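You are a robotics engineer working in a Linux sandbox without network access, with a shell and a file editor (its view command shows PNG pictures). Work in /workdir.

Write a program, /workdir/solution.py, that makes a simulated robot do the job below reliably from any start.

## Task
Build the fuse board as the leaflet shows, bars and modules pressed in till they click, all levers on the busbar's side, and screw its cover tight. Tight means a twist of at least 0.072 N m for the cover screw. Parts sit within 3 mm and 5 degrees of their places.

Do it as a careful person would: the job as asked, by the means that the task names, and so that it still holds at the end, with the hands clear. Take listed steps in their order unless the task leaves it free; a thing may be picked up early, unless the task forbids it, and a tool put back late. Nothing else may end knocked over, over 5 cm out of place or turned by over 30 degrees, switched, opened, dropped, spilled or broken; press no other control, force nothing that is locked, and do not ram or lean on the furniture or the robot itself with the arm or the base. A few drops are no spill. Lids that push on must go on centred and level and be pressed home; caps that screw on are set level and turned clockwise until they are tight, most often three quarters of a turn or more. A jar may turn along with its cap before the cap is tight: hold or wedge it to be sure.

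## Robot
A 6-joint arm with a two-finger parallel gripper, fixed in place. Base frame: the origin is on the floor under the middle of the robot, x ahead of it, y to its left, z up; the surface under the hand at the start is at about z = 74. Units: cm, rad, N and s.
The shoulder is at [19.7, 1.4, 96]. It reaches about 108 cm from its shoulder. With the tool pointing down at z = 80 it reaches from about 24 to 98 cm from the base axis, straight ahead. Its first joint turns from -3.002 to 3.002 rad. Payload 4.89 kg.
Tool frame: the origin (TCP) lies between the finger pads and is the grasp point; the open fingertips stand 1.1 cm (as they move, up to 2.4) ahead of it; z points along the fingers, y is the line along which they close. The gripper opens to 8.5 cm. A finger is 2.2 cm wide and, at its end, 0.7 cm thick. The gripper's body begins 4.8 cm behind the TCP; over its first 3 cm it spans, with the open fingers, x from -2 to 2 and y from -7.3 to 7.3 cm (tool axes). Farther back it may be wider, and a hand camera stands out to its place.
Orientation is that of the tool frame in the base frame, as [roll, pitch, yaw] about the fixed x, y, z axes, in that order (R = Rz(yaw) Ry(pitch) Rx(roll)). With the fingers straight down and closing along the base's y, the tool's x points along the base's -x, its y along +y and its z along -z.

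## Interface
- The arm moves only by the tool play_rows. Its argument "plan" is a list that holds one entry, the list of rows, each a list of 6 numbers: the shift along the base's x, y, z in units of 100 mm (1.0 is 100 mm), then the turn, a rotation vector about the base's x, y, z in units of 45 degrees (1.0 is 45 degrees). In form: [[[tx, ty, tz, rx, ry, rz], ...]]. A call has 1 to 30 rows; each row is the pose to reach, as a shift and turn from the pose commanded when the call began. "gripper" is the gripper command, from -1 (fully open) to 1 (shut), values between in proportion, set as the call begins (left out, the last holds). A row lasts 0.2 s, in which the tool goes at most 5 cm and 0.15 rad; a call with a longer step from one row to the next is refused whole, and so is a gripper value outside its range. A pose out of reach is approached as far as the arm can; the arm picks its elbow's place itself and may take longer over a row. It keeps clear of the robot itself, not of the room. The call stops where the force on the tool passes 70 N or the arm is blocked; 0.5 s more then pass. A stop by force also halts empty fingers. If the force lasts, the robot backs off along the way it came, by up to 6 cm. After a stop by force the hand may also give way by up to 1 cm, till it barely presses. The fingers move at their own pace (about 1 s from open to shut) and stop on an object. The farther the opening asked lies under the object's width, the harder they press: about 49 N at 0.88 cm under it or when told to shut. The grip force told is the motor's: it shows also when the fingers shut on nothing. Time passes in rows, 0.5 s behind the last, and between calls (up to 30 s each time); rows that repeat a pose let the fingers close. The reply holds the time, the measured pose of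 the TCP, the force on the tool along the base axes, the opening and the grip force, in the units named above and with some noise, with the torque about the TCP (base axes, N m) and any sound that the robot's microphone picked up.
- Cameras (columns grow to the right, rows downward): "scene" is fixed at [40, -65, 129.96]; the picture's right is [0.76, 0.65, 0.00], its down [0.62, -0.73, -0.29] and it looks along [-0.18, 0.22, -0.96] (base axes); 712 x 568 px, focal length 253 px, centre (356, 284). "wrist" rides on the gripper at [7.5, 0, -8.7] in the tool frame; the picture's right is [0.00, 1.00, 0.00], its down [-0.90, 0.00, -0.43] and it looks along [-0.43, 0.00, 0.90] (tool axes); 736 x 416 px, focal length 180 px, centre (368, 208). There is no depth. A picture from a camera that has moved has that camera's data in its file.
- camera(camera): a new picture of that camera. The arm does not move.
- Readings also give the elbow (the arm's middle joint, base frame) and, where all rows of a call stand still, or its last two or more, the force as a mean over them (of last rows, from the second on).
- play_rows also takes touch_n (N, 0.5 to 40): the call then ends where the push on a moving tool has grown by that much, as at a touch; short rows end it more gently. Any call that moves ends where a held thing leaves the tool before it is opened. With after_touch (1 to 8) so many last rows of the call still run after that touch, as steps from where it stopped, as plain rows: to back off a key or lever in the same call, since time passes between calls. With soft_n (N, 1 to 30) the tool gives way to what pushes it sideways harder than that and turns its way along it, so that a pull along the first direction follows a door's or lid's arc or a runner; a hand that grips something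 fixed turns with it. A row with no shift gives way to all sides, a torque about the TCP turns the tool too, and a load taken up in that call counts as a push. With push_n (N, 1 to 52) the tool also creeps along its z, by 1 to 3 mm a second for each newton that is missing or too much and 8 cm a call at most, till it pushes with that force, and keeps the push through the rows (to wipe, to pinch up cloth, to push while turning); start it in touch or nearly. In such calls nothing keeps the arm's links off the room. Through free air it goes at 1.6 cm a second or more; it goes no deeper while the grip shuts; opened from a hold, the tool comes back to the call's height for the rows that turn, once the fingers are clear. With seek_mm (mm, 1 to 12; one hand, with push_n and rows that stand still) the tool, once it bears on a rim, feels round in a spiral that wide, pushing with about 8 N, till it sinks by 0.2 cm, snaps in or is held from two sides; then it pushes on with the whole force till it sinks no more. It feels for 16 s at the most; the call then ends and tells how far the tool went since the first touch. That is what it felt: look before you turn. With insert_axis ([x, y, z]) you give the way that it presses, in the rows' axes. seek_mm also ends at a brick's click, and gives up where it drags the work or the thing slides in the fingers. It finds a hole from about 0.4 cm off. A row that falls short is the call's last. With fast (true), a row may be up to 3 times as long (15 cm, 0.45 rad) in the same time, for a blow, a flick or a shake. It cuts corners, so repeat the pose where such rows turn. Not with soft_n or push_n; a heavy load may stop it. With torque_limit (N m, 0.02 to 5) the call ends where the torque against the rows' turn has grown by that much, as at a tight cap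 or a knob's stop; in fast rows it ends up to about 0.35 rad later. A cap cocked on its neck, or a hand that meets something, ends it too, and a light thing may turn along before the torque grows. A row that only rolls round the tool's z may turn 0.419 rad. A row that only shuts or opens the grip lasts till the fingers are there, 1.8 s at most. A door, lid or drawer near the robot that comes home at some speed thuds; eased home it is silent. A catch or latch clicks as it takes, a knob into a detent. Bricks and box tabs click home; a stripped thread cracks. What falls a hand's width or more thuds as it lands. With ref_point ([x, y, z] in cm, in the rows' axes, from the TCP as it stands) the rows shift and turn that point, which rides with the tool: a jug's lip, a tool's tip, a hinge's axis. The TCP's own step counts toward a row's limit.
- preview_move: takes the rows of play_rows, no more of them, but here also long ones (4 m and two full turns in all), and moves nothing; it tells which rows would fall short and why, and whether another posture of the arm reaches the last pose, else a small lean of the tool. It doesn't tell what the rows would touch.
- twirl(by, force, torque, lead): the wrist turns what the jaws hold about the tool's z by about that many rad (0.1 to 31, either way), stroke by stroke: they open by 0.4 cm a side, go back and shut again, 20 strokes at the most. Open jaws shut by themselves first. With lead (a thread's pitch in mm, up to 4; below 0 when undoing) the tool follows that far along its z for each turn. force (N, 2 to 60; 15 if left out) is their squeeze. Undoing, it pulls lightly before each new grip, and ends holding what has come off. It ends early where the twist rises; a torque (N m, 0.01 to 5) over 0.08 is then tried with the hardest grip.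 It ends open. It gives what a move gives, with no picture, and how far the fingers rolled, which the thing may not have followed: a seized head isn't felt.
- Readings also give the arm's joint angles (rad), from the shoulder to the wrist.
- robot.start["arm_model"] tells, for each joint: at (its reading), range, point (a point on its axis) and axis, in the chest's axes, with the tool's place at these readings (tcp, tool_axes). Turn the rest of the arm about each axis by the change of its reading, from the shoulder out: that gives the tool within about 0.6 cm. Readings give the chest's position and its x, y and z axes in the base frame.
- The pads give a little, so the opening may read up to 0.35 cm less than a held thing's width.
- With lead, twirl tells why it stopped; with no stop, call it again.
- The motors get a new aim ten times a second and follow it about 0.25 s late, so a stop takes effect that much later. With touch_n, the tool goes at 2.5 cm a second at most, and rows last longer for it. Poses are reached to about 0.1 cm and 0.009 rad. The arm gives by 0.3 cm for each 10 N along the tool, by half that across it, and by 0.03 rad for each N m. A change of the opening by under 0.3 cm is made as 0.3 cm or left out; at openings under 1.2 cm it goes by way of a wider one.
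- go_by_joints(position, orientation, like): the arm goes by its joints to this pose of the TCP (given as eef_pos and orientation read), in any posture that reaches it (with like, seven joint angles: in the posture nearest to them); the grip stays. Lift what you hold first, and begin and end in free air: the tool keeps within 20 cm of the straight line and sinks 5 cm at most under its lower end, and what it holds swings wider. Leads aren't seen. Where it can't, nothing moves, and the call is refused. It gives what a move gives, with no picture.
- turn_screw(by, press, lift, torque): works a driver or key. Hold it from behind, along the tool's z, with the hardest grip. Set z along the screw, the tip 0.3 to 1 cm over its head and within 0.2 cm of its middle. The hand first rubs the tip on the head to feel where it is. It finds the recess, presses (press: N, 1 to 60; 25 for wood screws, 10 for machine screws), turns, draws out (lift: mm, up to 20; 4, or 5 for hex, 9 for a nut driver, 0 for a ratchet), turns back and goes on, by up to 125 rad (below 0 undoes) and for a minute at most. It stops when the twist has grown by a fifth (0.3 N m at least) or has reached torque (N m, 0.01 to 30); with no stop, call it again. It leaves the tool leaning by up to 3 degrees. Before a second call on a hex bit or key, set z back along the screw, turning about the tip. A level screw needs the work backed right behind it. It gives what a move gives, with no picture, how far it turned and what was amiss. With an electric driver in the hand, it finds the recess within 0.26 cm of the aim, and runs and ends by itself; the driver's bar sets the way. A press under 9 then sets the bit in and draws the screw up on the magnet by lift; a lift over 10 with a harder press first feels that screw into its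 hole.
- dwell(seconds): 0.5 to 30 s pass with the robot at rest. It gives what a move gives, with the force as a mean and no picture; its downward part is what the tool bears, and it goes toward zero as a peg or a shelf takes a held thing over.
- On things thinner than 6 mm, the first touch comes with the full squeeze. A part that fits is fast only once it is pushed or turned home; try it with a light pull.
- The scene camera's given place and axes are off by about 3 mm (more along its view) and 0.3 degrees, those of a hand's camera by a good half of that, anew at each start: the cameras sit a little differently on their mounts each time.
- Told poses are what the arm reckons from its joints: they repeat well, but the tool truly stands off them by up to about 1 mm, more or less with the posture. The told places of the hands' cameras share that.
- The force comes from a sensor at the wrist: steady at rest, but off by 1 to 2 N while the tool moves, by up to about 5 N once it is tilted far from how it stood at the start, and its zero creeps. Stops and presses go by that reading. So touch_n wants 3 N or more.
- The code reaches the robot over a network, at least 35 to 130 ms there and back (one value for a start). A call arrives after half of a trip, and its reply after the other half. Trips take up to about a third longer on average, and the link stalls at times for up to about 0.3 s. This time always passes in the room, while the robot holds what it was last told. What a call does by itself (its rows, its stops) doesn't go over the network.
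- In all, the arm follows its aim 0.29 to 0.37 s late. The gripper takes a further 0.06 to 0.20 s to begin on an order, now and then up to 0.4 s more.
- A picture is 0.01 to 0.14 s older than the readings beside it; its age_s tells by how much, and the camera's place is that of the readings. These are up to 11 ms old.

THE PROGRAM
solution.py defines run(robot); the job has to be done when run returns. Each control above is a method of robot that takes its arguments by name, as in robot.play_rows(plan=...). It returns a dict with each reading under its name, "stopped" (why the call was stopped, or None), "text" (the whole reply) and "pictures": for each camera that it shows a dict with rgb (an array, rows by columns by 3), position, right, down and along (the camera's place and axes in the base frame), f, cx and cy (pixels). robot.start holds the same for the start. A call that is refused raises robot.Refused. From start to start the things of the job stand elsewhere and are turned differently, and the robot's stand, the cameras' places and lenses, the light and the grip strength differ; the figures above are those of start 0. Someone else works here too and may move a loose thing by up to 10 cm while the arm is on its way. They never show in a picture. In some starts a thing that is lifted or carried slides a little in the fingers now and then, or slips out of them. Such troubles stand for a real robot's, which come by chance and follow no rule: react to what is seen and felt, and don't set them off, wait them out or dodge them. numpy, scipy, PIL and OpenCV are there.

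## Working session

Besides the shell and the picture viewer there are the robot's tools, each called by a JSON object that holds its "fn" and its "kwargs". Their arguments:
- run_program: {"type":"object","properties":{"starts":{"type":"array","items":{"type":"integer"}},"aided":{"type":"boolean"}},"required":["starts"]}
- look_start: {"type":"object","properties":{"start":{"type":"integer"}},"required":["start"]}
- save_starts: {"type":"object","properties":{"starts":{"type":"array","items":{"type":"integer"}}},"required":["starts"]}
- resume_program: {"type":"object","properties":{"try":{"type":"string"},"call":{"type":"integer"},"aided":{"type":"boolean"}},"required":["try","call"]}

Start 0 reads:
t: 0.0
eef_pos: [24.64, -51.23, 99.78]
orientation: [3.14, 0.0, 3.142]
contact_force: [0.0, 0.0, 0.0]
torque: [0.0, 0.0, 0.0]
gripper_width: 8.52
grip_force: 0.1
joint angles: [-1.47, 0.148, 0.0, 1.789, 1.936, 1.571, -1.47]
elbow: [7.29, -6.21, 137.99]
chest position: [0.0, 0.01, 95.99]
chest axes: [[1.0, 0.0, 0.0], [0.0, 1.0, 0.0], [0.0, 0.0, 1.0]]
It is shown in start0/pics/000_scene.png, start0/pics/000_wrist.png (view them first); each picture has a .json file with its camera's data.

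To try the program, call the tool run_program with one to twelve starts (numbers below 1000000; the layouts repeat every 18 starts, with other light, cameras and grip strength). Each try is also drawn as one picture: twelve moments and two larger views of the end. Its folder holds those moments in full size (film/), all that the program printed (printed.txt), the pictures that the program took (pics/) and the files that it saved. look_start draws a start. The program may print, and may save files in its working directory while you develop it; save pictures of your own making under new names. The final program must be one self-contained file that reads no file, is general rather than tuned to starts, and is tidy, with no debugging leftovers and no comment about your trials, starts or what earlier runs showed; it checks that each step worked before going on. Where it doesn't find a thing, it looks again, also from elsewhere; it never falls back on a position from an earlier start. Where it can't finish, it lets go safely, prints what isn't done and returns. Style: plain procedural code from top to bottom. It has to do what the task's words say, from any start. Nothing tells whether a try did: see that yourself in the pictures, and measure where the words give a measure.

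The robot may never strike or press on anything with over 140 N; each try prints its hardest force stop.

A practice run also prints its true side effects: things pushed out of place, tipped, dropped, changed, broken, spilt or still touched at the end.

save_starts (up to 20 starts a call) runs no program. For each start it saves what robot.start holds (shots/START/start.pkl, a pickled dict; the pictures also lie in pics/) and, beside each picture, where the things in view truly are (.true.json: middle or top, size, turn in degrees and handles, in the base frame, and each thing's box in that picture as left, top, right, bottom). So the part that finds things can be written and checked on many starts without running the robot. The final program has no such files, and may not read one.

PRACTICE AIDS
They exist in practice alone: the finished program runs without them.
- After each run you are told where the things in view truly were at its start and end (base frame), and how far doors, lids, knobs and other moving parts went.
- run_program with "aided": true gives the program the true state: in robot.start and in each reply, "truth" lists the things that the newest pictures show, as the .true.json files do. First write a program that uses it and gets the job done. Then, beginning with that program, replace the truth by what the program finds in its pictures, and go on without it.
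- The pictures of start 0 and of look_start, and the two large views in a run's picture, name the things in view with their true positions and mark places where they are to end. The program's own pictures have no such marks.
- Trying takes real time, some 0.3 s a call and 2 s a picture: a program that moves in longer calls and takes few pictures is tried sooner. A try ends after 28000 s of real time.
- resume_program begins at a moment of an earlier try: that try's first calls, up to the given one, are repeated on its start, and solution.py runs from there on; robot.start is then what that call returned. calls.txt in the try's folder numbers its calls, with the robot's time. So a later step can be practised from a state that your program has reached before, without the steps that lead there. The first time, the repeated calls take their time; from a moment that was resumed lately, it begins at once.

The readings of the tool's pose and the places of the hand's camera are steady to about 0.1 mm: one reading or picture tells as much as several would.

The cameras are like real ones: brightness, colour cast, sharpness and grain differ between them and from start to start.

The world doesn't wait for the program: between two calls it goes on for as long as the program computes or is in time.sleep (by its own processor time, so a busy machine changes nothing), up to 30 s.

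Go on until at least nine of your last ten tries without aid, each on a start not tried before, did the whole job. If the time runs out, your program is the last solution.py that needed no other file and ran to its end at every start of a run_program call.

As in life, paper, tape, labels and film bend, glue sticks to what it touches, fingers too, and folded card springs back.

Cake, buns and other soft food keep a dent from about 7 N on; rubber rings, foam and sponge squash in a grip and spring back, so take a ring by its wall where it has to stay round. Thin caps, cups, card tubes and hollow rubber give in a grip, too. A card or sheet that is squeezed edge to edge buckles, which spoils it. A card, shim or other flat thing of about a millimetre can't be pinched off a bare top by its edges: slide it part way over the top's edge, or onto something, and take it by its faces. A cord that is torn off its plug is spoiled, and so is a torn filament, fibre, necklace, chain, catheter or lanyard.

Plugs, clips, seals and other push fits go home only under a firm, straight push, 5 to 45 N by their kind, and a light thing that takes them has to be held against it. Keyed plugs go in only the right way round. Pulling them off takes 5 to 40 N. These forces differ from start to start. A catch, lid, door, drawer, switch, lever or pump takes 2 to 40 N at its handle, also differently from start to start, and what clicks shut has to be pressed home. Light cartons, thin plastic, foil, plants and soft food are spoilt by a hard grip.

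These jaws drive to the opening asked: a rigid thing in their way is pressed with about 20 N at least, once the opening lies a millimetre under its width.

```bash
cd /workdir; ls -laR . | head -50; cat start0/pics/*.json; nproc; free -g; python3 -c "import cv2, scipy, numpy; print(cv2.__version__, scipy.__version__, numpy.__version__)"
```

```text
.:
total 16
drwxr-xr-x  4 agent agent 4096 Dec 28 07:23 .
drwxr-xr-x 22 root  root  4096 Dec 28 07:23 ..
drwxr-xr-x  2 agent agent 4096 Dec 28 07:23 pics
drwxr-xr-x  3 agent agent 4096 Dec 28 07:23 start0

./pics:
total 8
drwxr-xr-x 2 agent agent 4096 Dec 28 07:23 .
drwxr-xr-x 4 agent agent 4096 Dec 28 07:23 ..

./start0:
total 12
drwxr-xr-x 3 agent agent 4096 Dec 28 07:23 .
drwxr-xr-x 4 agent agent 4096 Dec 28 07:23 ..
drwxr-xr-x 2 agent agent 4096 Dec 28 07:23 pics

./start0/pics:
total 1112
drwxr-xr-x 2 agent agent   4096 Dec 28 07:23 .
drwxr-xr-x 3 agent agent   4096 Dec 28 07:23 ..
-rw-r--r-- 1 agent agent    194 Jan  1  1970 000_scene.json
-rw-r--r-- 1 agent agent 698816 Jan  1  1970 000_scene.png
-rw-r--r-- 1 agent agent    193 Jan  1  1970 000_wrist.json
-rw-r--r-- 1 agent agent 420388 Jan  1  1970 000_wrist.png
{"position": [40.0, -65.0, 129.96], "right": [0.7632, 0.6462, 0.0], "down": [0.6193, -0.7314, -0.2854], "along": [-0.1844, 0.2178, -0.9584], "f": 253.4, "cx": 356.0, "cy": 284.0, "age_s": 0.031}{"position": [17.08, -51.24, 108.48], "right": [0.0001, 1.0, 0.001], "down": [0.9027, -0.0005, 0.4302], "along": [0.4302, 0.0008, -0.9027], "f": 179.8, "cx": 368.0, "cy": 208.0, "age_s": 0.028}2
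               total        used        free      shared  buff/cache   available
Mem:               3           0           3           0           0           3
Swap:              0           0           0
4.12.0 1.16.1 2.3.5
```

View /workdir/start0/pics/000_scene.png

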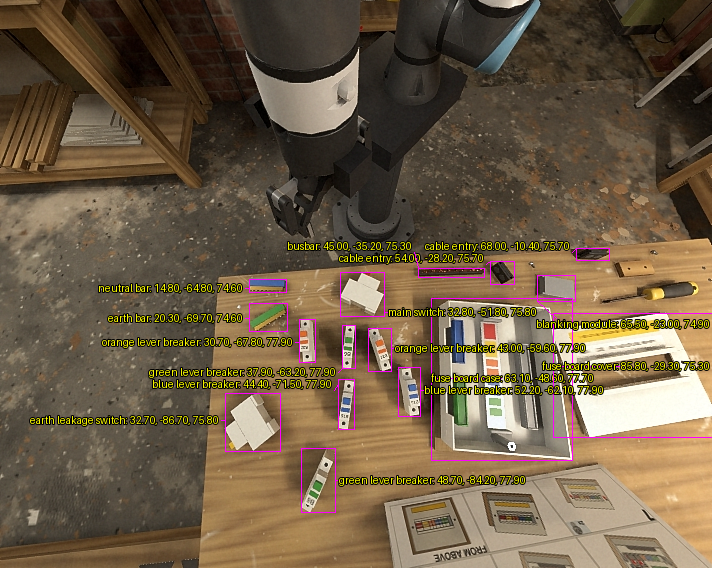

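View /workdir/start0/pics/000_wrist.png

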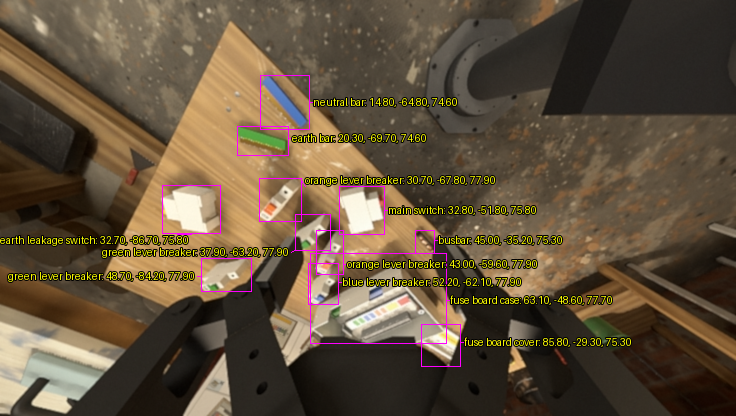

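{"fn": "save_starts", "kwargs": {"starts": [0,1,2,3,4,5,6,7,8,9,10,11,12,13,14,15,16,17]}}

```text
shots/0: start.pkl, pics/000_scene.true.json, pics/000_wrist.true.json
shots/1: start.pkl, pics/000_scene.true.json, pics/000_wrist.true.json
shots/2: start.pkl, pics/000_scene.true.json, pics/000_wrist.true.json
shots/3: start.pkl, pics/000_scene.true.json, pics/000_wrist.true.json
shots/4: start.pkl, pics/000_scene.true.json, pics/000_wrist.true.json
shots/5: start.pkl, pics/000_scene.true.json, pics/000_wrist.true.json
shots/6: start.pkl, pics/000_scene.true.json, pics/000_wrist.true.json
shots/7: start.pkl, pics/000_scene.true.json, pics/000_wrist.true.json
shots/8: start.pkl, pics/000_scene.true.json, pics/000_wrist.true.json
shots/9: start.pkl, pics/000_scene.true.json, pics/000_wrist.true.json
shots/10: start.pkl, pics/000_scene.true.json, pics/000_wrist.true.json
shots/11: start.pkl, pics/000_scene.true.json, pics/000_wrist.true.json
shots/12: start.pkl, pics/000_scene.true.json, pics/000_wrist.true.json
shots/13: start.pkl, pics/000_scene.true.json, pics/000_wrist.true.json
shots/14: start.pkl, pics/000_scene.true.json, pics/000_wrist.true.json
shots/15: start.pkl, pics/000_scene.true.json, pics/000_wrist.true.json
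shots/16: start.pkl, pics/000_scene.true.json, pics/000_wrist.true.json
shots/17: start.pkl, pics/000_scene.true.json, pics/000_wrist.true.json
```

{"fn": "look_start", "kwargs": {"start": 1}}

```text
t: 0.0
eef_pos: [7.7, -50.39, 104.64]
orientation: [-3.142, 0.0, 3.14]
contact_force: [0.0, 0.0, 0.0]
torque: [0.0, 0.0, 0.0]
gripper_width: 8.53
grip_force: 0.0
joint angles: [-1.806, 0.014, 0.0, 1.805, 1.819, 1.571, -1.805]
elbow: [6.5, -0.79, 138.51]
chest position: [-0.02, -0.01, 95.99]
chest axes: [[1.0, 0.0, 0.0], [0.0, 1.0, 0.0], [0.0, 0.0, 1.0]]
pictures: runs/002_start1/pics/000_scene.png, runs/002_start1/pics/000_wrist.png
```

```bash
cd /workdir; cat shots/0/pics/000_scene.true.json; echo; ls -R shots/0; python3 -c "
import pickle
d=pickle.load(open('shots/0/start.pkl','rb'))
for k,v in d.items():
    if k=='pictures':
        for c,p in v.items():
            print(c,{a:(b.shape if hasattr(b,'shape') else b) for a,b in p.items()})
    else: print(k,v)
"
```

```text
{"time_s": 0.0, "things": [{"name": "fuse board case", "centre": [63.1, -48.6, 77.7], "size": [30.0, 22.4, 7.4], "yaw": 126.0, "tilt": 0, "foot_top_z": [74.0, 81.4], "box": [431, 298, 572, 460]}, {"name": "cable entry", "centre": [54.0, -28.2, 75.7], "size": [4.6, 1.4, 3.4], "yaw": -23.0, "tilt": 0, "foot_top_z": [74.0, 77.4], "box": [490, 261, 514, 284]}, {"name": "cable entry", "centre": [68.0, -10.4, 75.7], "size": [4.6, 1.4, 3.4], "yaw": 38.0, "tilt": 0, "foot_top_z": [74.0, 77.4], "box": [576, 248, 609, 260]}, {"name": "fuse board cover", "centre": [85.8, -29.3, 75.3], "size": [26.8, 20.8, 2.6], "yaw": -132.0, "tilt": 0, "foot_top_z": [74.0, 76.6], "box": [553, 313, 712, 437]}, {"name": "earth bar", "centre": [20.3, -69.7, 74.6], "size": [8.0, 1.2, 2.5], "yaw": 73.0, "tilt": 90, "foot_top_z":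 [74.0, 75.2], "box": [249, 303, 287, 331]}, {"name": "neutral bar", "centre": [14.8, -64.8, 74.6], "size": [8.0, 1.2, 2.5], "yaw": 39.0, "tilt": 90, "foot_top_z": [74.0, 75.2], "box": [249, 279, 286, 292]}, {"name": "busbar", "centre": [45.0, -35.2, 75.3], "size": [15.0, 1.2, 2.6], "yaw": -138.0, "tilt": 0, "foot_top_z": [74.0, 76.6], "box": [418, 268, 484, 277]}, {"name": "main switch", "centre": [32.8, -51.8, 75.8], "size": [3.6, 8.2, 7.8], "yaw": 105.0, "tilt": 90, "foot_top_z": [74.0, 77.6], "box": [340, 272, 384, 316]}, {"name": "earth leakage switch", "centre": [32.7, -86.7, 75.8], "size": [3.6, 8.2, 7.8], "yaw": -102.0, "tilt": 90, "foot_top_z": [74.0, 77.6], "box": [225, 393, 280, 451]}, {"name": "orange lever breaker", "centre": [30.7, -67.8, 77.9], "size": [1.8, 8.2, 7.8], "yaw": -133.0, "tilt": 0, "foot_top_z": [74.0, 81.8], "box": [299, 319, 315, 362]}, {"name": "orange lever breaker", "centre": [43.0, -59.6, 77.9], "size": [1.8, 8.2, 7.8], "yaw": -122.0, "tilt": 0, "foot_top_z": [74.0, 81.8], "box": [368, 328, 391, 371]}, {"name": "blue lever breaker", "centre": [52.2, -62.1, 77.9], "size": [1.8, 8.2, 7.8], "yaw": -132.0, "tilt": 0, "foot_top_z": [74.0, 81.8], "box": [398, 367, 420, 416]}, {"name": "blue lever breaker", "centre": [44.4, -71.5, 77.9], "size": [1.8, 8.2, 7.8], "yaw": -148.0, "tilt": 0, "foot_top_z": [74.0, 81.8], "box": [338, 379, 354, 429]}, {"name": "green lever breaker", "centre": [48.7, -84.2, 77.9], "size": [1.8, 8.2, 7.8], "yaw": -166.0, "tilt": 0, "foot_top_z": [74.0, 81.8], "box": [301, 448, 335, 512]}, {"name": "green lever breaker", "centre": [37.9, -63.2, 77.9], "size": [1.8, 8.2, 7.8], "yaw": -145.0, "tilt": 0, "foot_top_z": [74.0, 81.8], "box": [342, 325, 355, 368]}, {"name": "blanking module", "centre": [65.5, -23.0, 74.9], "size":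 [1.8, 4.5, 7.0], "yaw": 29.0, "tilt": 90, "foot_top_z": [74.0, 75.8], "box": [537, 275, 575, 301]}]}
shots/0:
pics
start.pkl

shots/0/pics:
000_scene.json
000_scene.png
000_scene.true.json
000_wrist.json
000_wrist.png
000_wrist.true.json
stopped None
text t: 0.0
eef_pos: [24.64, -51.23, 99.78]
orientation: [3.14, 0.0, 3.142]
contact_force: [0.0, 0.0, 0.0]
torque: [0.0, 0.0, 0.0]
gripper_width: 8.52
grip_force: 0.1
joint angles: [-1.47, 0.148, 0.0, 1.789, 1.936, 1.571, -1.47]
elbow: [7.29, -6.21, 137.99]
chest position: [0.0, 0.01, 95.99]
chest axes: [[1.0, 0.0, 0.0], [0.0, 1.0, 0.0], [0.0, 0.0, 1.0]]
t 0.0
eef_pos [24.64, -51.23, 99.78]
orientation [3.14, 0.0, 3.142]
contact_force [0.0, 0.0, 0.0]
torque [0.0, 0.0, 0.0]
gripper_width 8.52
grip_force 0.1
joint angles [-1.47, 0.148, 0.0, 1.789, 1.936, 1.571, -1.47]
elbow [7.29, -6.21, 137.99]
chest position [0.0, 0.01, 95.99]
chest axes [[1.0, 0.0, 0.0], [0.0, 1.0, 0.0], [0.0, 0.0, 1.0]]
scene {'position': (3,), 'right': (3,), 'down': (3,), 'along': (3,), 'f': 253.4, 'cx': 356.0, 'cy': 284.0, 'age_s': 0.031, 'rgb': (568, 712, 3)}
wrist {'position': (3,), 'right': (3,), 'down': (3,), 'along': (3,), 'f': 179.8, 'cx': 368.0, 'cy': 208.0, 'age_s': 0.028, 'rgb': (416, 736, 3)}
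arm_model {'at': [-1.46957, 0.14818, 0.0, 1.78896, 1.93609, 1.57097, -1.46922], 'range': [[-2.96706, 2.96706], [-1.65806, 1.95477], [0.0, 0.0], [0.03491, 2.86234], [-1.15192, 4.76475], [-2.96706, 2.96706], [-3.05433, 3.05433]], 'point': [[6.0, 0.0, 0.0], [19.73, 1.39, 0.0], [19.73, 1.39, 0.0], [7.33, -6.17, 42.03], [11.03, -42.58, 27.99], [23.66, -41.3, 27.99], [24.67, -51.24, 17.98]], 'axis': [[0.0, 0.0, 1.0], [0.9949, 0.101, 0.0], [0.0, 0.0, 0.0], [0.9949, 0.101, 0.0], [-0.9949, -0.101, 0.0], [-0.101, 0.9949, 0.001], [-0.0003, 0.001, -1.0]], 'slides': [False, False, False, False, False, False, False], 'tcp': [24.66, -51.23, 3.78], 'tool_axes': [[-1.0, 0.0004, 0.0003], [0.0004, 1.0, 0.001], [-0.0003, 0.001, -1.0]]}
```

View /workdir/runs/002_start1/pics/000_scene.png

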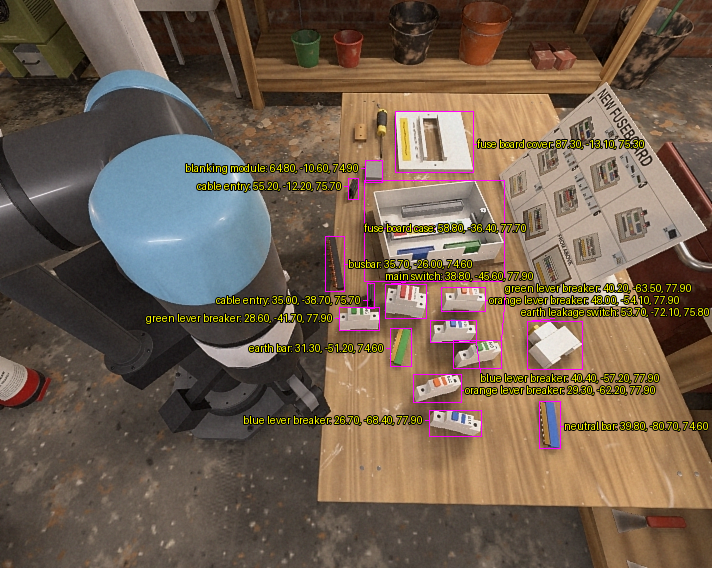

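```bash
cd /workdir; python3 -c "
import pickle, json
for s in range(18):
    d=pickle.load(open(f'shots/{s}/start.pkl','rb'))
    print('=== start',s, d['eef_pos'], d['orientation'], 'scene',d['scene']['position'],d['scene']['along'],d['scene']['f'],d['scene']['rgb'].shape,'wrist f',d['wrist']['f'],d['wrist']['rgb'].shape, d['chest position'])
    seen={}
    for c in ('scene','wrist'):
        for t in json.load(open(f'shots/{s}/pics/000_{c}.true.json'))['things']:
            seen[(t['name'],tuple(t['centre']))]=t
    for k,t in seen.items():
        print('  ',t['name'],t['centre'],t['size'],t['yaw'],t['tilt'], {a:b for a,b in t.items() if a not in ('name','centre','size','yaw','tilt','box','foot_top_z')} or '')
" > starts.txt; head -130 starts.txt; grep === starts.txt
```

```text
Traceback (most recent call last):
  File "<string>", line 5, in <module>
    print('=== start',s, d['eef_pos'], d['orientation'], 'scene',d['scene']['position'],d['scene']['along'],d['scene']['f'],d['scene']['rgb'].shape,'wrist f',d['wrist']['f'],d['wrist']['rgb'].shape, d['chest position'])
                                                                 ~^^^^^^^^^
KeyError: 'scene'
```

```bash
cd /workdir; mkdir -p v; python3 -c "
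import pickle, cv2, numpy as np
ims=[pickle.load(open(f'shots/{s}/start.pkl','rb'))['scene']['rgb'] for s in range(18)]
for k in range(0,18,6):
    rows=[np.hstack([cv2.resize(i,(712,568)) for i in ims[k+j*3:k+j*3+3]]) for j in range(2)]
    cv2.imwrite(f'v/m{k}.png',np.vstack(rows)[:,:,::-1])
"
```

```text
Traceback (most recent call last):
  File "<string>", line 3, in <module>
    ims=[pickle.load(open(f'shots/{s}/start.pkl','rb'))['scene']['rgb'] for s in range(18)]
         ~~~~~~~~~~~~~~~~~~~~~~~~~~~~~~~~~~~~~~~~~~~~~~^^^^^^^^^
KeyError: 'scene'
```

```bash
cd /workdir; python3 -c "
import pickle, json
for s in range(18):
    d=pickle.load(open(f'shots/{s}/start.pkl','rb')); P=d['pictures']
    print('=== start',s, d['eef_pos'], d['orientation'], 'scene',P['scene']['position'],P['scene']['along'],P['scene']['f'],P['scene']['rgb'].shape,'wrist f',P['wrist']['f'],P['wrist']['rgb'].shape, d['chest position'])
    seen={}
    for c in ('scene','wrist'):
        for t in json.load(open(f'shots/{s}/pics/000_{c}.true.json'))['things']:
            seen[(t['name'],tuple(t['centre']))]=t
    for k,t in seen.items():
        print('  ',t['name'],t['centre'],t['size'],t['yaw'],t['tilt'], {a:b for a,b in t.items() if a not in ('name','centre','size','yaw','tilt','box','foot_top_z')} or '')
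" > starts.txt; head -130 starts.txt; grep === starts.txt
```

```text
=== start 0 [24.64, -51.23, 99.78] [3.14, 0.0, 3.142] scene [ 40.   -65.   129.96] [-0.1844  0.2178 -0.9584] 253.4 (568, 712, 3) wrist f 179.8 (416, 736, 3) [0.0, 0.01, 95.99]
   fuse board case [63.1, -48.6, 77.7] [30.0, 22.4, 7.4] 126.0 0 
   cable entry [54.0, -28.2, 75.7] [4.6, 1.4, 3.4] -23.0 0 
   cable entry [68.0, -10.4, 75.7] [4.6, 1.4, 3.4] 38.0 0 
   fuse board cover [85.8, -29.3, 75.3] [26.8, 20.8, 2.6] -132.0 0 
   earth bar [20.3, -69.7, 74.6] [8.0, 1.2, 2.5] 73.0 90 
   neutral bar [14.8, -64.8, 74.6] [8.0, 1.2, 2.5] 39.0 90 
   busbar [45.0, -35.2, 75.3] [15.0, 1.2, 2.6] -138.0 0 
   main switch [32.8, -51.8, 75.8] [3.6, 8.2, 7.8] 105.0 90 
   earth leakage switch [32.7, -86.7, 75.8] [3.6, 8.2, 7.8] -102.0 90 
   orange lever breaker [30.7, -67.8, 77.9] [1.8, 8.2, 7.8] -133.0 0 
   orange lever breaker [43.0, -59.6, 77.9] [1.8, 8.2, 7.8] -122.0 0 
   blue lever breaker [52.2, -62.1, 77.9] [1.8, 8.2, 7.8] -132.0 0 
   blue lever breaker [44.4, -71.5, 77.9] [1.8, 8.2, 7.8] -148.0 0 
   green lever breaker [48.7, -84.2, 77.9] [1.8, 8.2, 7.8] -166.0 0 
   green lever breaker [37.9, -63.2, 77.9] [1.8, 8.2, 7.8] -145.0 0 
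   blanking module [65.5, -23.0, 74.9] [1.8, 4.5, 7.0] 29.0 90 
=== start 1 [7.7, -50.39, 104.64] [-3.142, 0.0, 3.14] scene [  5.   -65.   145.96] [ 0.3648  0.3783 -0.8508] 363.7 (568, 712, 3) wrist f 179.8 (416, 736, 3) [-0.02, -0.01, 95.99]
   fuse board case [58.8, -36.4, 77.7] [30.0, 22.4, 7.4] 145.0 0 
   cable entry [35.0, -38.7, 75.7] [4.6, 1.4, 3.4] -136.0 0 
   cable entry [55.2, -12.2, 75.7] [4.6, 1.4, 3.4] -150.0 0 
   fuse board cover [87.3, -13.1, 75.3] [26.8, 20.8, 2.6] -135.0 0 
   earth bar [31.3, -51.2, 74.6] [8.0, 1.2, 2.5] -152.0 90 
   neutral bar [39.8, -80.7, 74.6] [8.0, 1.2, 2.5] -142.0 90 
   busbar [35.7, -26.0, 74.6] [15.0, 1.2, 2.6] -124.0 90 
   main switch [38.8, -45.6, 77.9] [3.6, 8.2, 7.8] -145.0 0 
   earth leakage switch [53.7, -72.1, 75.8] [3.6, 8.2, 7.8] 77.0 90 
   orange lever breaker [29.3, -62.2, 77.9] [1.8, 8.2, 7.8] -119.0 0 
   orange lever breaker [48.0, -54.1, 77.9] [1.8, 8.2, 7.8] -135.0 0 
   blue lever breaker [40.4, -57.2, 77.9] [1.8, 8.2, 7.8] -134.0 0 
   blue lever breaker [26.7, -68.4, 77.9] [1.8, 8.2, 7.8] -147.0 0 
   green lever breaker [40.2, -63.5, 77.9] [1.8, 8.2, 7.8] -121.0 0 
   green lever breaker [28.6, -41.7, 77.9] [1.8, 8.2, 7.8] -132.0 0 
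   blanking module [64.8, -10.6, 74.9] [1.8, 4.5, 7.0] -136.0 90 
=== start 2 [52.36, -7.76, 100.64] [-3.141, 0.0, -3.14] scene [ 22.   -50.   145.95] [ 0.3546  0.132  -0.9256] 321.0 (568, 712, 3) wrist f 179.8 (416, 736, 3) [0.02, -0.02, 96.0]
   fuse board case [63.9, -38.5, 77.7] [30.0, 22.4, 7.4] -133.0 0 
   cable entry [34.4, -46.6, 75.7] [4.6, 1.4, 3.4] 12.0 0 
   cable entry [51.2, -20.2, 75.7] [4.6, 1.4, 3.4] 1.0 0 
   fuse board cover [96.1, -17.0, 75.3] [26.8, 20.8, 2.6] 54.0 0 
   earth bar [17.2, -58.2, 74.6] [8.0, 1.2, 2.5] 129.0 90 
   neutral bar [30.1, -58.3, 74.6] [8.0, 1.2, 2.5] -112.0 90 
   busbar [51.2, -27.1, 75.3] [15.0, 1.2, 2.6] -130.0 0 
   main switch [46.1, -52.7, 75.8] [3.6, 8.2, 7.8] 174.0 90 
   earth leakage switch [56.2, -74.1, 75.8] [3.6, 8.2, 7.8] 39.0 90 
   orange lever breaker [25.5, -63.8, 77.9] [1.8, 8.2, 7.8] -139.0 0 
   orange lever breaker [54.6, -60.5, 77.9] [1.8, 8.2, 7.8] -102.0 0 
   blue lever breaker [38.3, -54.4, 77.9] [1.8, 8.2, 7.8] -137.0 0 
   blue lever breaker [37.8, -75.2, 77.9] [1.8, 8.2, 7.8] -103.0 0 
   green lever breaker [44.1, -65.6, 77.9] [1.8, 8.2, 7.8] -137.0 0 
   green lever breaker [40.1, -68.3, 77.9] [1.8, 8.2, 7.8] -131.0 0 
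   blanking module [63.8, -16.1, 74.9] [1.8, 4.5, 7.0] -166.0 90 
=== start 3 [7.14, -54.29, 100.45] [-3.141, 0.0, 3.14] scene [ 40.   -65.   145.96] [-0.247   0.3803 -0.8913] 238.6 (568, 712, 3) wrist f 179.8 (416, 736, 3) [0.01, -0.01, 96.02]
   fuse board case [68.4, -45.2, 77.7] [30.0, 22.4, 7.4] -137.0 0 
   cable entry [73.1, -14.1, 75.7] [4.6, 1.4, 3.4] -10.0 0 
   cable entry [66.3, -22.5, 75.7] [4.6, 1.4, 3.4] 52.0 0 
   fuse board cover [98.5, -24.1, 75.3] [26.8, 20.8, 2.6] -125.0 0 
   earth bar [34.4, -57.6, 74.6] [8.0, 1.2, 2.5] 28.0 90 
   neutral bar [20.4, -73.9, 74.6] [8.0, 1.2, 2.5] 75.0 90 
   busbar [45.5, -45.6, 74.6] [15.0, 1.2, 2.6] -132.0 90 
   main switch [47.6, -55.1, 75.8] [3.6, 8.2, 7.8] -127.0 90 
   earth leakage switch [33.7, -85.2, 75.8] [3.6, 8.2, 7.8] -61.0 90 
   orange lever breaker [28.6, -66.5, 77.9] [1.8, 8.2, 7.8] -133.0 0 
   orange lever breaker [71.5, -68.5, 77.9] [1.8, 8.2, 7.8] -123.0 0 
   blue lever breaker [47.7, -74.3, 77.9] [1.8, 8.2, 7.8] -155.0 0 
   blue lever breaker [38.8, -75.7, 77.9] [1.8, 8.2, 7.8] -145.0 0 
   green lever breaker [65.1, -82.9, 77.9] [1.8, 8.2, 7.8] -144.0 0 
   green lever breaker [39.0, -67.1, 77.9] [1.8, 8.2, 7.8] -154.0 0 
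   blanking module [84.0, -54.8, 74.9] [1.8, 4.5, 7.0] 10.0 90 
=== start 4 [58.55, -25.19, 103.42] [3.142, 0.002, 3.14] scene [ 40.   -50.   145.95] [ 0.2496 -0.168  -0.9537] 310.3 (568, 712, 3) wrist f 179.8 (416, 736, 3) [-0.0, 0.01, 96.0]
   fuse board case [65.3, -38.3, 77.7] [30.0, 22.4, 7.4] -134.0 0 
   cable entry [45.1, -35.2, 75.7] [4.6, 1.4, 3.4] -117.0 0 
   cable entry [52.2, -23.3, 75.7] [4.6, 1.4, 3.4] 178.0 0 
   fuse board cover [91.8, -19.6, 75.3] [26.8, 20.8, 2.6] -138.0 0 
   earth bar [19.9, -64.3, 74.6] [8.0, 1.2, 2.5] 5.0 90 
   neutral bar [55.7, -77.4, 74.6] [8.0, 1.2, 2.5] -55.0 90 
   busbar [33.8, -48.7, 74.6] [15.0, 1.2, 2.6] -159.0 90 
   main switch [52.5, -53.6, 77.9] [3.6, 8.2, 7.8] 52.0 0 
   earth leakage switch [58.4, -67.5, 75.8] [3.6, 8.2, 7.8] -57.0 90 
   orange lever breaker [29.8, -67.5, 77.9] [1.8, 8.2, 7.8] -132.0 0 
   orange lever breaker [48.0, -58.6, 77.9] [1.8, 8.2, 7.8] -134.0 0 
   blue lever breaker [41.2, -58.2, 77.9] [1.8, 8.2, 7.8] -132.0 0 
   blue lever breaker [36.8, -76.9, 77.9] [1.8, 8.2, 7.8] -101.0 0 
   green lever breaker [45.3, -67.8, 77.9] [1.8, 8.2, 7.8] -140.0 0 
   green lever breaker [34.3, -63.4, 77.9] [1.8, 8.2, 7.8] -131.0 0 
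   blanking module [58.2, -17.7, 74.9] [1.8, 4.5, 7.0] -130.0 90 
=== start 5 [50.74, -14.69, 102.02] [-3.141, -0.002, -3.14] scene [ 22.   -65.   145.96] [ 0.4156 -0.0546 -0.9079] 238.6 (568, 712, 3) wrist f 179.8 (416, 736, 3) [-0.02, -0.02, 95.99]
   fuse board case [49.4, -51.2, 77.7] [30.0, 22.4, 7.4] -135.0 0 
   cable entry [29.2, -62.4, 75.7] [4.6, 1.4, 3.4] 167.0 0 
   cable entry [78.5, -8.6, 75.7] [4.6, 1.4, 3.4] 147.0 0 
   fuse board cover [84.2, -29.0, 75.3] [26.8, 20.8, 2.6] 36.0 0 
   earth bar [36.4, -81.3, 74.6] [8.0, 1.2, 2.5] -38.0 90 
   neutral bar [24.4, -56.7, 74.6] [8.0, 1.2, 2.5] 86.0 90 
   busbar [38.0, -40.8, 74.6] [15.0, 1.2, 2.6] -144.0 90 
   main switch [8.5, -79.9, 75.8] [3.6, 8.2, 7.8] 14.0 90 
   earth leakage switch [17.6, -91.2, 75.8] [3.6, 8.2, 7.8] 177.0 90 
   orange lever breaker [18.4, -78.3, 77.9] [1.8, 8.2, 7.8] -124.0 0 
   orange lever breaker [42.9, -73.1, 77.9] [1.8, 8.2, 7.8] -163.0 0 
   blue lever breaker [26.2, -67.7, 77.9] [1.8, 8.2, 7.8] -135.0 0 
   blue lever breaker [30.8, -96.2, 77.9] [1.8, 8.2, 7.8] -111.0 0 
   green lever breaker [35.0, -90.9, 77.9] [1.8, 8.2, 7.8] -111.0 0 
   green lever breaker [14.9, -65.5, 77.9] [1.8, 8.2, 7.8] -123.0 0 
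   blanking module [54.1, -25.5, 74.9] [1.8, 4.5, 7.0] 33.0 90 
=== start 6 [50.75, -36.45, 107.79] [-3.141, 0.0, -3.141] scene [ 40.   -65.   145.96] [ 0.1367  0.1322 -0.9817] 258.0 (568, 712, 3) wrist f 179.8 (416, 736, 3) [0.0, -0.0, 96.02]
   fuse board case [55.9, -52.0, 77.7] [30.0, 22.4, 7.4] -141.0 0 
   cable entry [50.9, -30.0, 75.7] [4.6, 1.4, 3.4] 73.0 0 
   cable entry [60.7, -28.5, 75.7] [4.6, 1.4, 3.4] 101.0 0 
   fuse board cover [88.1, -27.5, 75.3] [26.8, 20.8, 2.6] 157.0 0 
   earth bar [29.2, -51.8, 74.6] [8.0, 1.2, 2.5] -15.0 90 
   neutral bar [16.6, -67.0, 74.6] [8.0, 1.2, 2.5] 179.0 90 
   busbar [40.4, -42.2, 74.6] [15.0, 1.2, 2.6] -118.0 90 
   main switch [34.4, -60.5, 77.9] [3.6, 8.2, 7.8] -133.0 0 
   earth leakage switch [17.3, -86.0, 75.8] [3.6, 8.2, 7.8] 4.0 90 
   orange lever breaker [20.7, -58.5, 77.9] [1.8, 8.2, 7.8] -162.0 0 
   orange lever breaker [47.3, -70.3, 77.9] [1.8, 8.2, 7.8] -131.0 0 
   blue lever breaker [29.7, -65.2, 77.9] [1.8, 8.2, 7.8] -126.0 0 
   blue lever breaker [40.9, -79.0, 77.9] [1.8, 8.2, 7.8] -136.0 0 
   green lever breaker [39.5, -88.7, 77.9] [1.8, 8.2, 7.8] -140.0 0 
   green lever breaker [27.6, -78.6, 77.9] [1.8, 8.2, 7.8] -126.0 0 
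   blanking module [55.3, -19.7, 74.9] [1.8, 4.5, 7.0] 117.0 90 
=== start 7 [29.74, -39.73, 104.36] [-3.141, 0.0, 3.141] scene [ 40.   -65.   145.96] [ 0.1227  0.235  -0.9642] 273.3 (568, 712, 3) wrist f 179.8 (416, 736, 3) [0.0, 0.02, 96.0]
   fuse board case [57.8, -34.9, 77.7] [30.0, 22.4, 7.4] -143.0 0 
   cable entry [63.7, -8.5, 75.7] [4.6, 1.4, 3.4] -113.0 0 
   cable entry [50.7, -13.2, 75.7] [4.6, 1.4, 3.4] 140.0 0 
   fuse board cover [89.2, -7.9, 75.3] [26.8, 20.8, 2.6] 38.0 0 
   earth bar [27.3, -44.6, 74.6] [8.0, 1.2, 2.5] -48.0 90 
   neutral bar [13.2, -54.6, 74.6] [8.0, 1.2, 2.5] -170.0 90 
   busbar [40.2, -24.6, 74.6] [15.0, 1.2, 2.6] 50.0 90 
   main switch [32.5, -39.8, 77.9] [3.6, 8.2, 7.8] -148.0 0 
   earth leakage switch [23.8, -71.1, 75.8] [3.6, 8.2, 7.8] 88.0 90 
   orange lever breaker [27.4, -57.4, 77.9] [1.8, 8.2, 7.8] -133.0 0 
=== start 0 [24.64, -51.23, 99.78] [3.14, 0.0, 3.142] scene [ 40.   -65.   129.96] [-0.1844  0.2178 -0.9584] 253.4 (568, 712, 3) wrist f 179.8 (416, 736, 3) [0.0, 0.01, 95.99]
=== start 1 [7.7, -50.39, 104.64] [-3.142, 0.0, 3.14] scene [  5.   -65.   145.96] [ 0.3648  0.3783 -0.8508] 363.7 (568, 712, 3) wrist f 179.8 (416, 736, 3) [-0.02, -0.01, 95.99]
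=== start 2 [52.36, -7.76, 100.64] [-3.141, 0.0, -3.14] scene [ 22.   -50.   145.95] [ 0.3546  0.132  -0.9256] 321.0 (568, 712, 3) wrist f 179.8 (416, 736, 3) [0.02, -0.02, 96.0]
=== start 3 [7.14, -54.29, 100.45] [-3.141, 0.0, 3.14] scene [ 40.   -65.   145.96] [-0.247   0.3803 -0.8913] 238.6 (568, 712, 3) wrist f 179.8 (416, 736, 3) [0.01, -0.01, 96.02]
=== start 4 [58.55, -25.19, 103.42] [3.142, 0.002, 3.14] scene [ 40.   -50.   145.95] [ 0.2496 -0.168  -0.9537] 310.3 (568, 712, 3) wrist f 179.8 (416, 736, 3) [-0.0, 0.01, 96.0]
=== start 5 [50.74, -14.69, 102.02] [-3.141, -0.002, -3.14] scene [ 22.   -65.   145.96] [ 0.4156 -0.0546 -0.9079] 238.6 (568, 712, 3) wrist f 179.8 (416, 736, 3) [-0.02, -0.02, 95.99]
=== start 6 [50.75, -36.45, 107.79] [-3.141, 0.0, -3.141] scene [ 40.   -65.   145.96] [ 0.1367  0.1322 -0.9817] 258.0 (568, 712, 3) wrist f 179.8 (416, 736, 3) [0.0, -0.0, 96.02]
=== start 7 [29.74, -39.73, 104.36] [-3.141, 0.0, 3.141] scene [ 40.   -65.   145.96] [ 0.1227  0.235  -0.9642] 273.3 (568, 712, 3) wrist f 179.8 (416, 736, 3) [0.0, 0.02, 96.0]
=== start 8 [25.67, -40.02, 102.02] [3.141, 0.0, 3.142] scene [  5.   -65.   145.95] [ 0.5737 -0.1645 -0.8024] 276.3 (568, 712, 3) wrist f 179.8 (416, 736, 3) [-0.01, -0.0, 95.99]
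=== start 9 [38.77, -44.11, 100.05] [3.141, 0.0, -3.14] scene [ 40.   -65.   145.96] [ 0.1803  0.0623 -0.9816] 287.5 (568, 712, 3) wrist f 179.8 (416, 736, 3) [0.01, 0.01, 96.0]
=== start 10 [17.99, -39.45, 102.34] [-3.14, -0.001, 3.141] scene [ 40.   -50.   145.95] [ 0.163   0.174  -0.9712] 238.6 (568, 712, 3) wrist f 179.8 (416, 736, 3) [-0.0, -0.0, 95.98]
=== start 11 [52.34, 8.29, 107.66] [-3.141, 0.0, -3.141] scene [  5.   -50.   129.96] [ 0.6823  0.0222 -0.7307] 239.6 (568, 712, 3) wrist f 179.8 (416, 736, 3) [-0.01, 0.0, 96.0]
=== start 12 [32.96, -31.05, 98.69] [-3.141, 0.0, -3.142] scene [ 22.   -65.   129.96] [ 0.2836  0.1124 -0.9523] 259.9 (568, 712, 3) wrist f 179.8 (416, 736, 3) [0.02, 0.0, 95.99]
=== start 13 [61.49, -17.21, 101.17] [-3.141, 0.0, -3.142] scene [ 40.    65.   145.96] [ 0.5047 -0.8038 -0.3149] 275.5 (568, 712, 3) wrist f 179.8 (416, 736, 3) [-0.0, 0.02, 96.0]
=== start 14 [28.1, -32.84, 103.0] [-3.141, 0.0, 3.139] scene [ 40.   -65.   145.95] [-0.2086  0.3181 -0.9248] 277.0 (568, 712, 3) wrist f 179.8 (416, 736, 3) [0.01, -0.01, 96.0]
=== start 15 [41.4, -35.08, 106.57] [-3.141, 0.0, -3.142] scene [  5.   -50.   129.96] [ 0.5997  0.157  -0.7847] 280.6 (568, 712, 3) wrist f 179.8 (416, 736, 3) [-0.01, 0.0, 95.99]
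=== start 16 [44.58, -14.56, 105.9] [-3.141, -0.002, -3.141] scene [  5.   -65.   145.96] [ 0.4903  0.1511 -0.8583] 316.4 (568, 712, 3) wrist f 179.8 (416, 736, 3) [0.01, -0.01, 96.0]
=== start 17 [2.79, -55.97, 102.22] [-3.142, 0.0, 3.14] scene [ 40.   -65.   145.95] [-0.2776  0.0736 -0.9579] 255.8 (568, 712, 3) wrist f 179.8 (416, 736, 3) [-0.0, -0.01, 95.99]
```

```bash
cd /workdir; mkdir -p v; python3 -c "
import pickle, cv2, numpy as np
ims=[pickle.load(open(f'shots/{s}/start.pkl','rb'))['pictures']['scene']['rgb'] for s in range(18)]
for k in range(0,18,6):
    rows=[np.hstack([cv2.resize(i,(712,568)) for i in ims[k+j*3:k+j*3+3]]) for j in range(2)]
    cv2.imwrite(f'v/m{k}.png',np.vstack(rows)[:,:,::-1])
"
```

```text
(no output)
```

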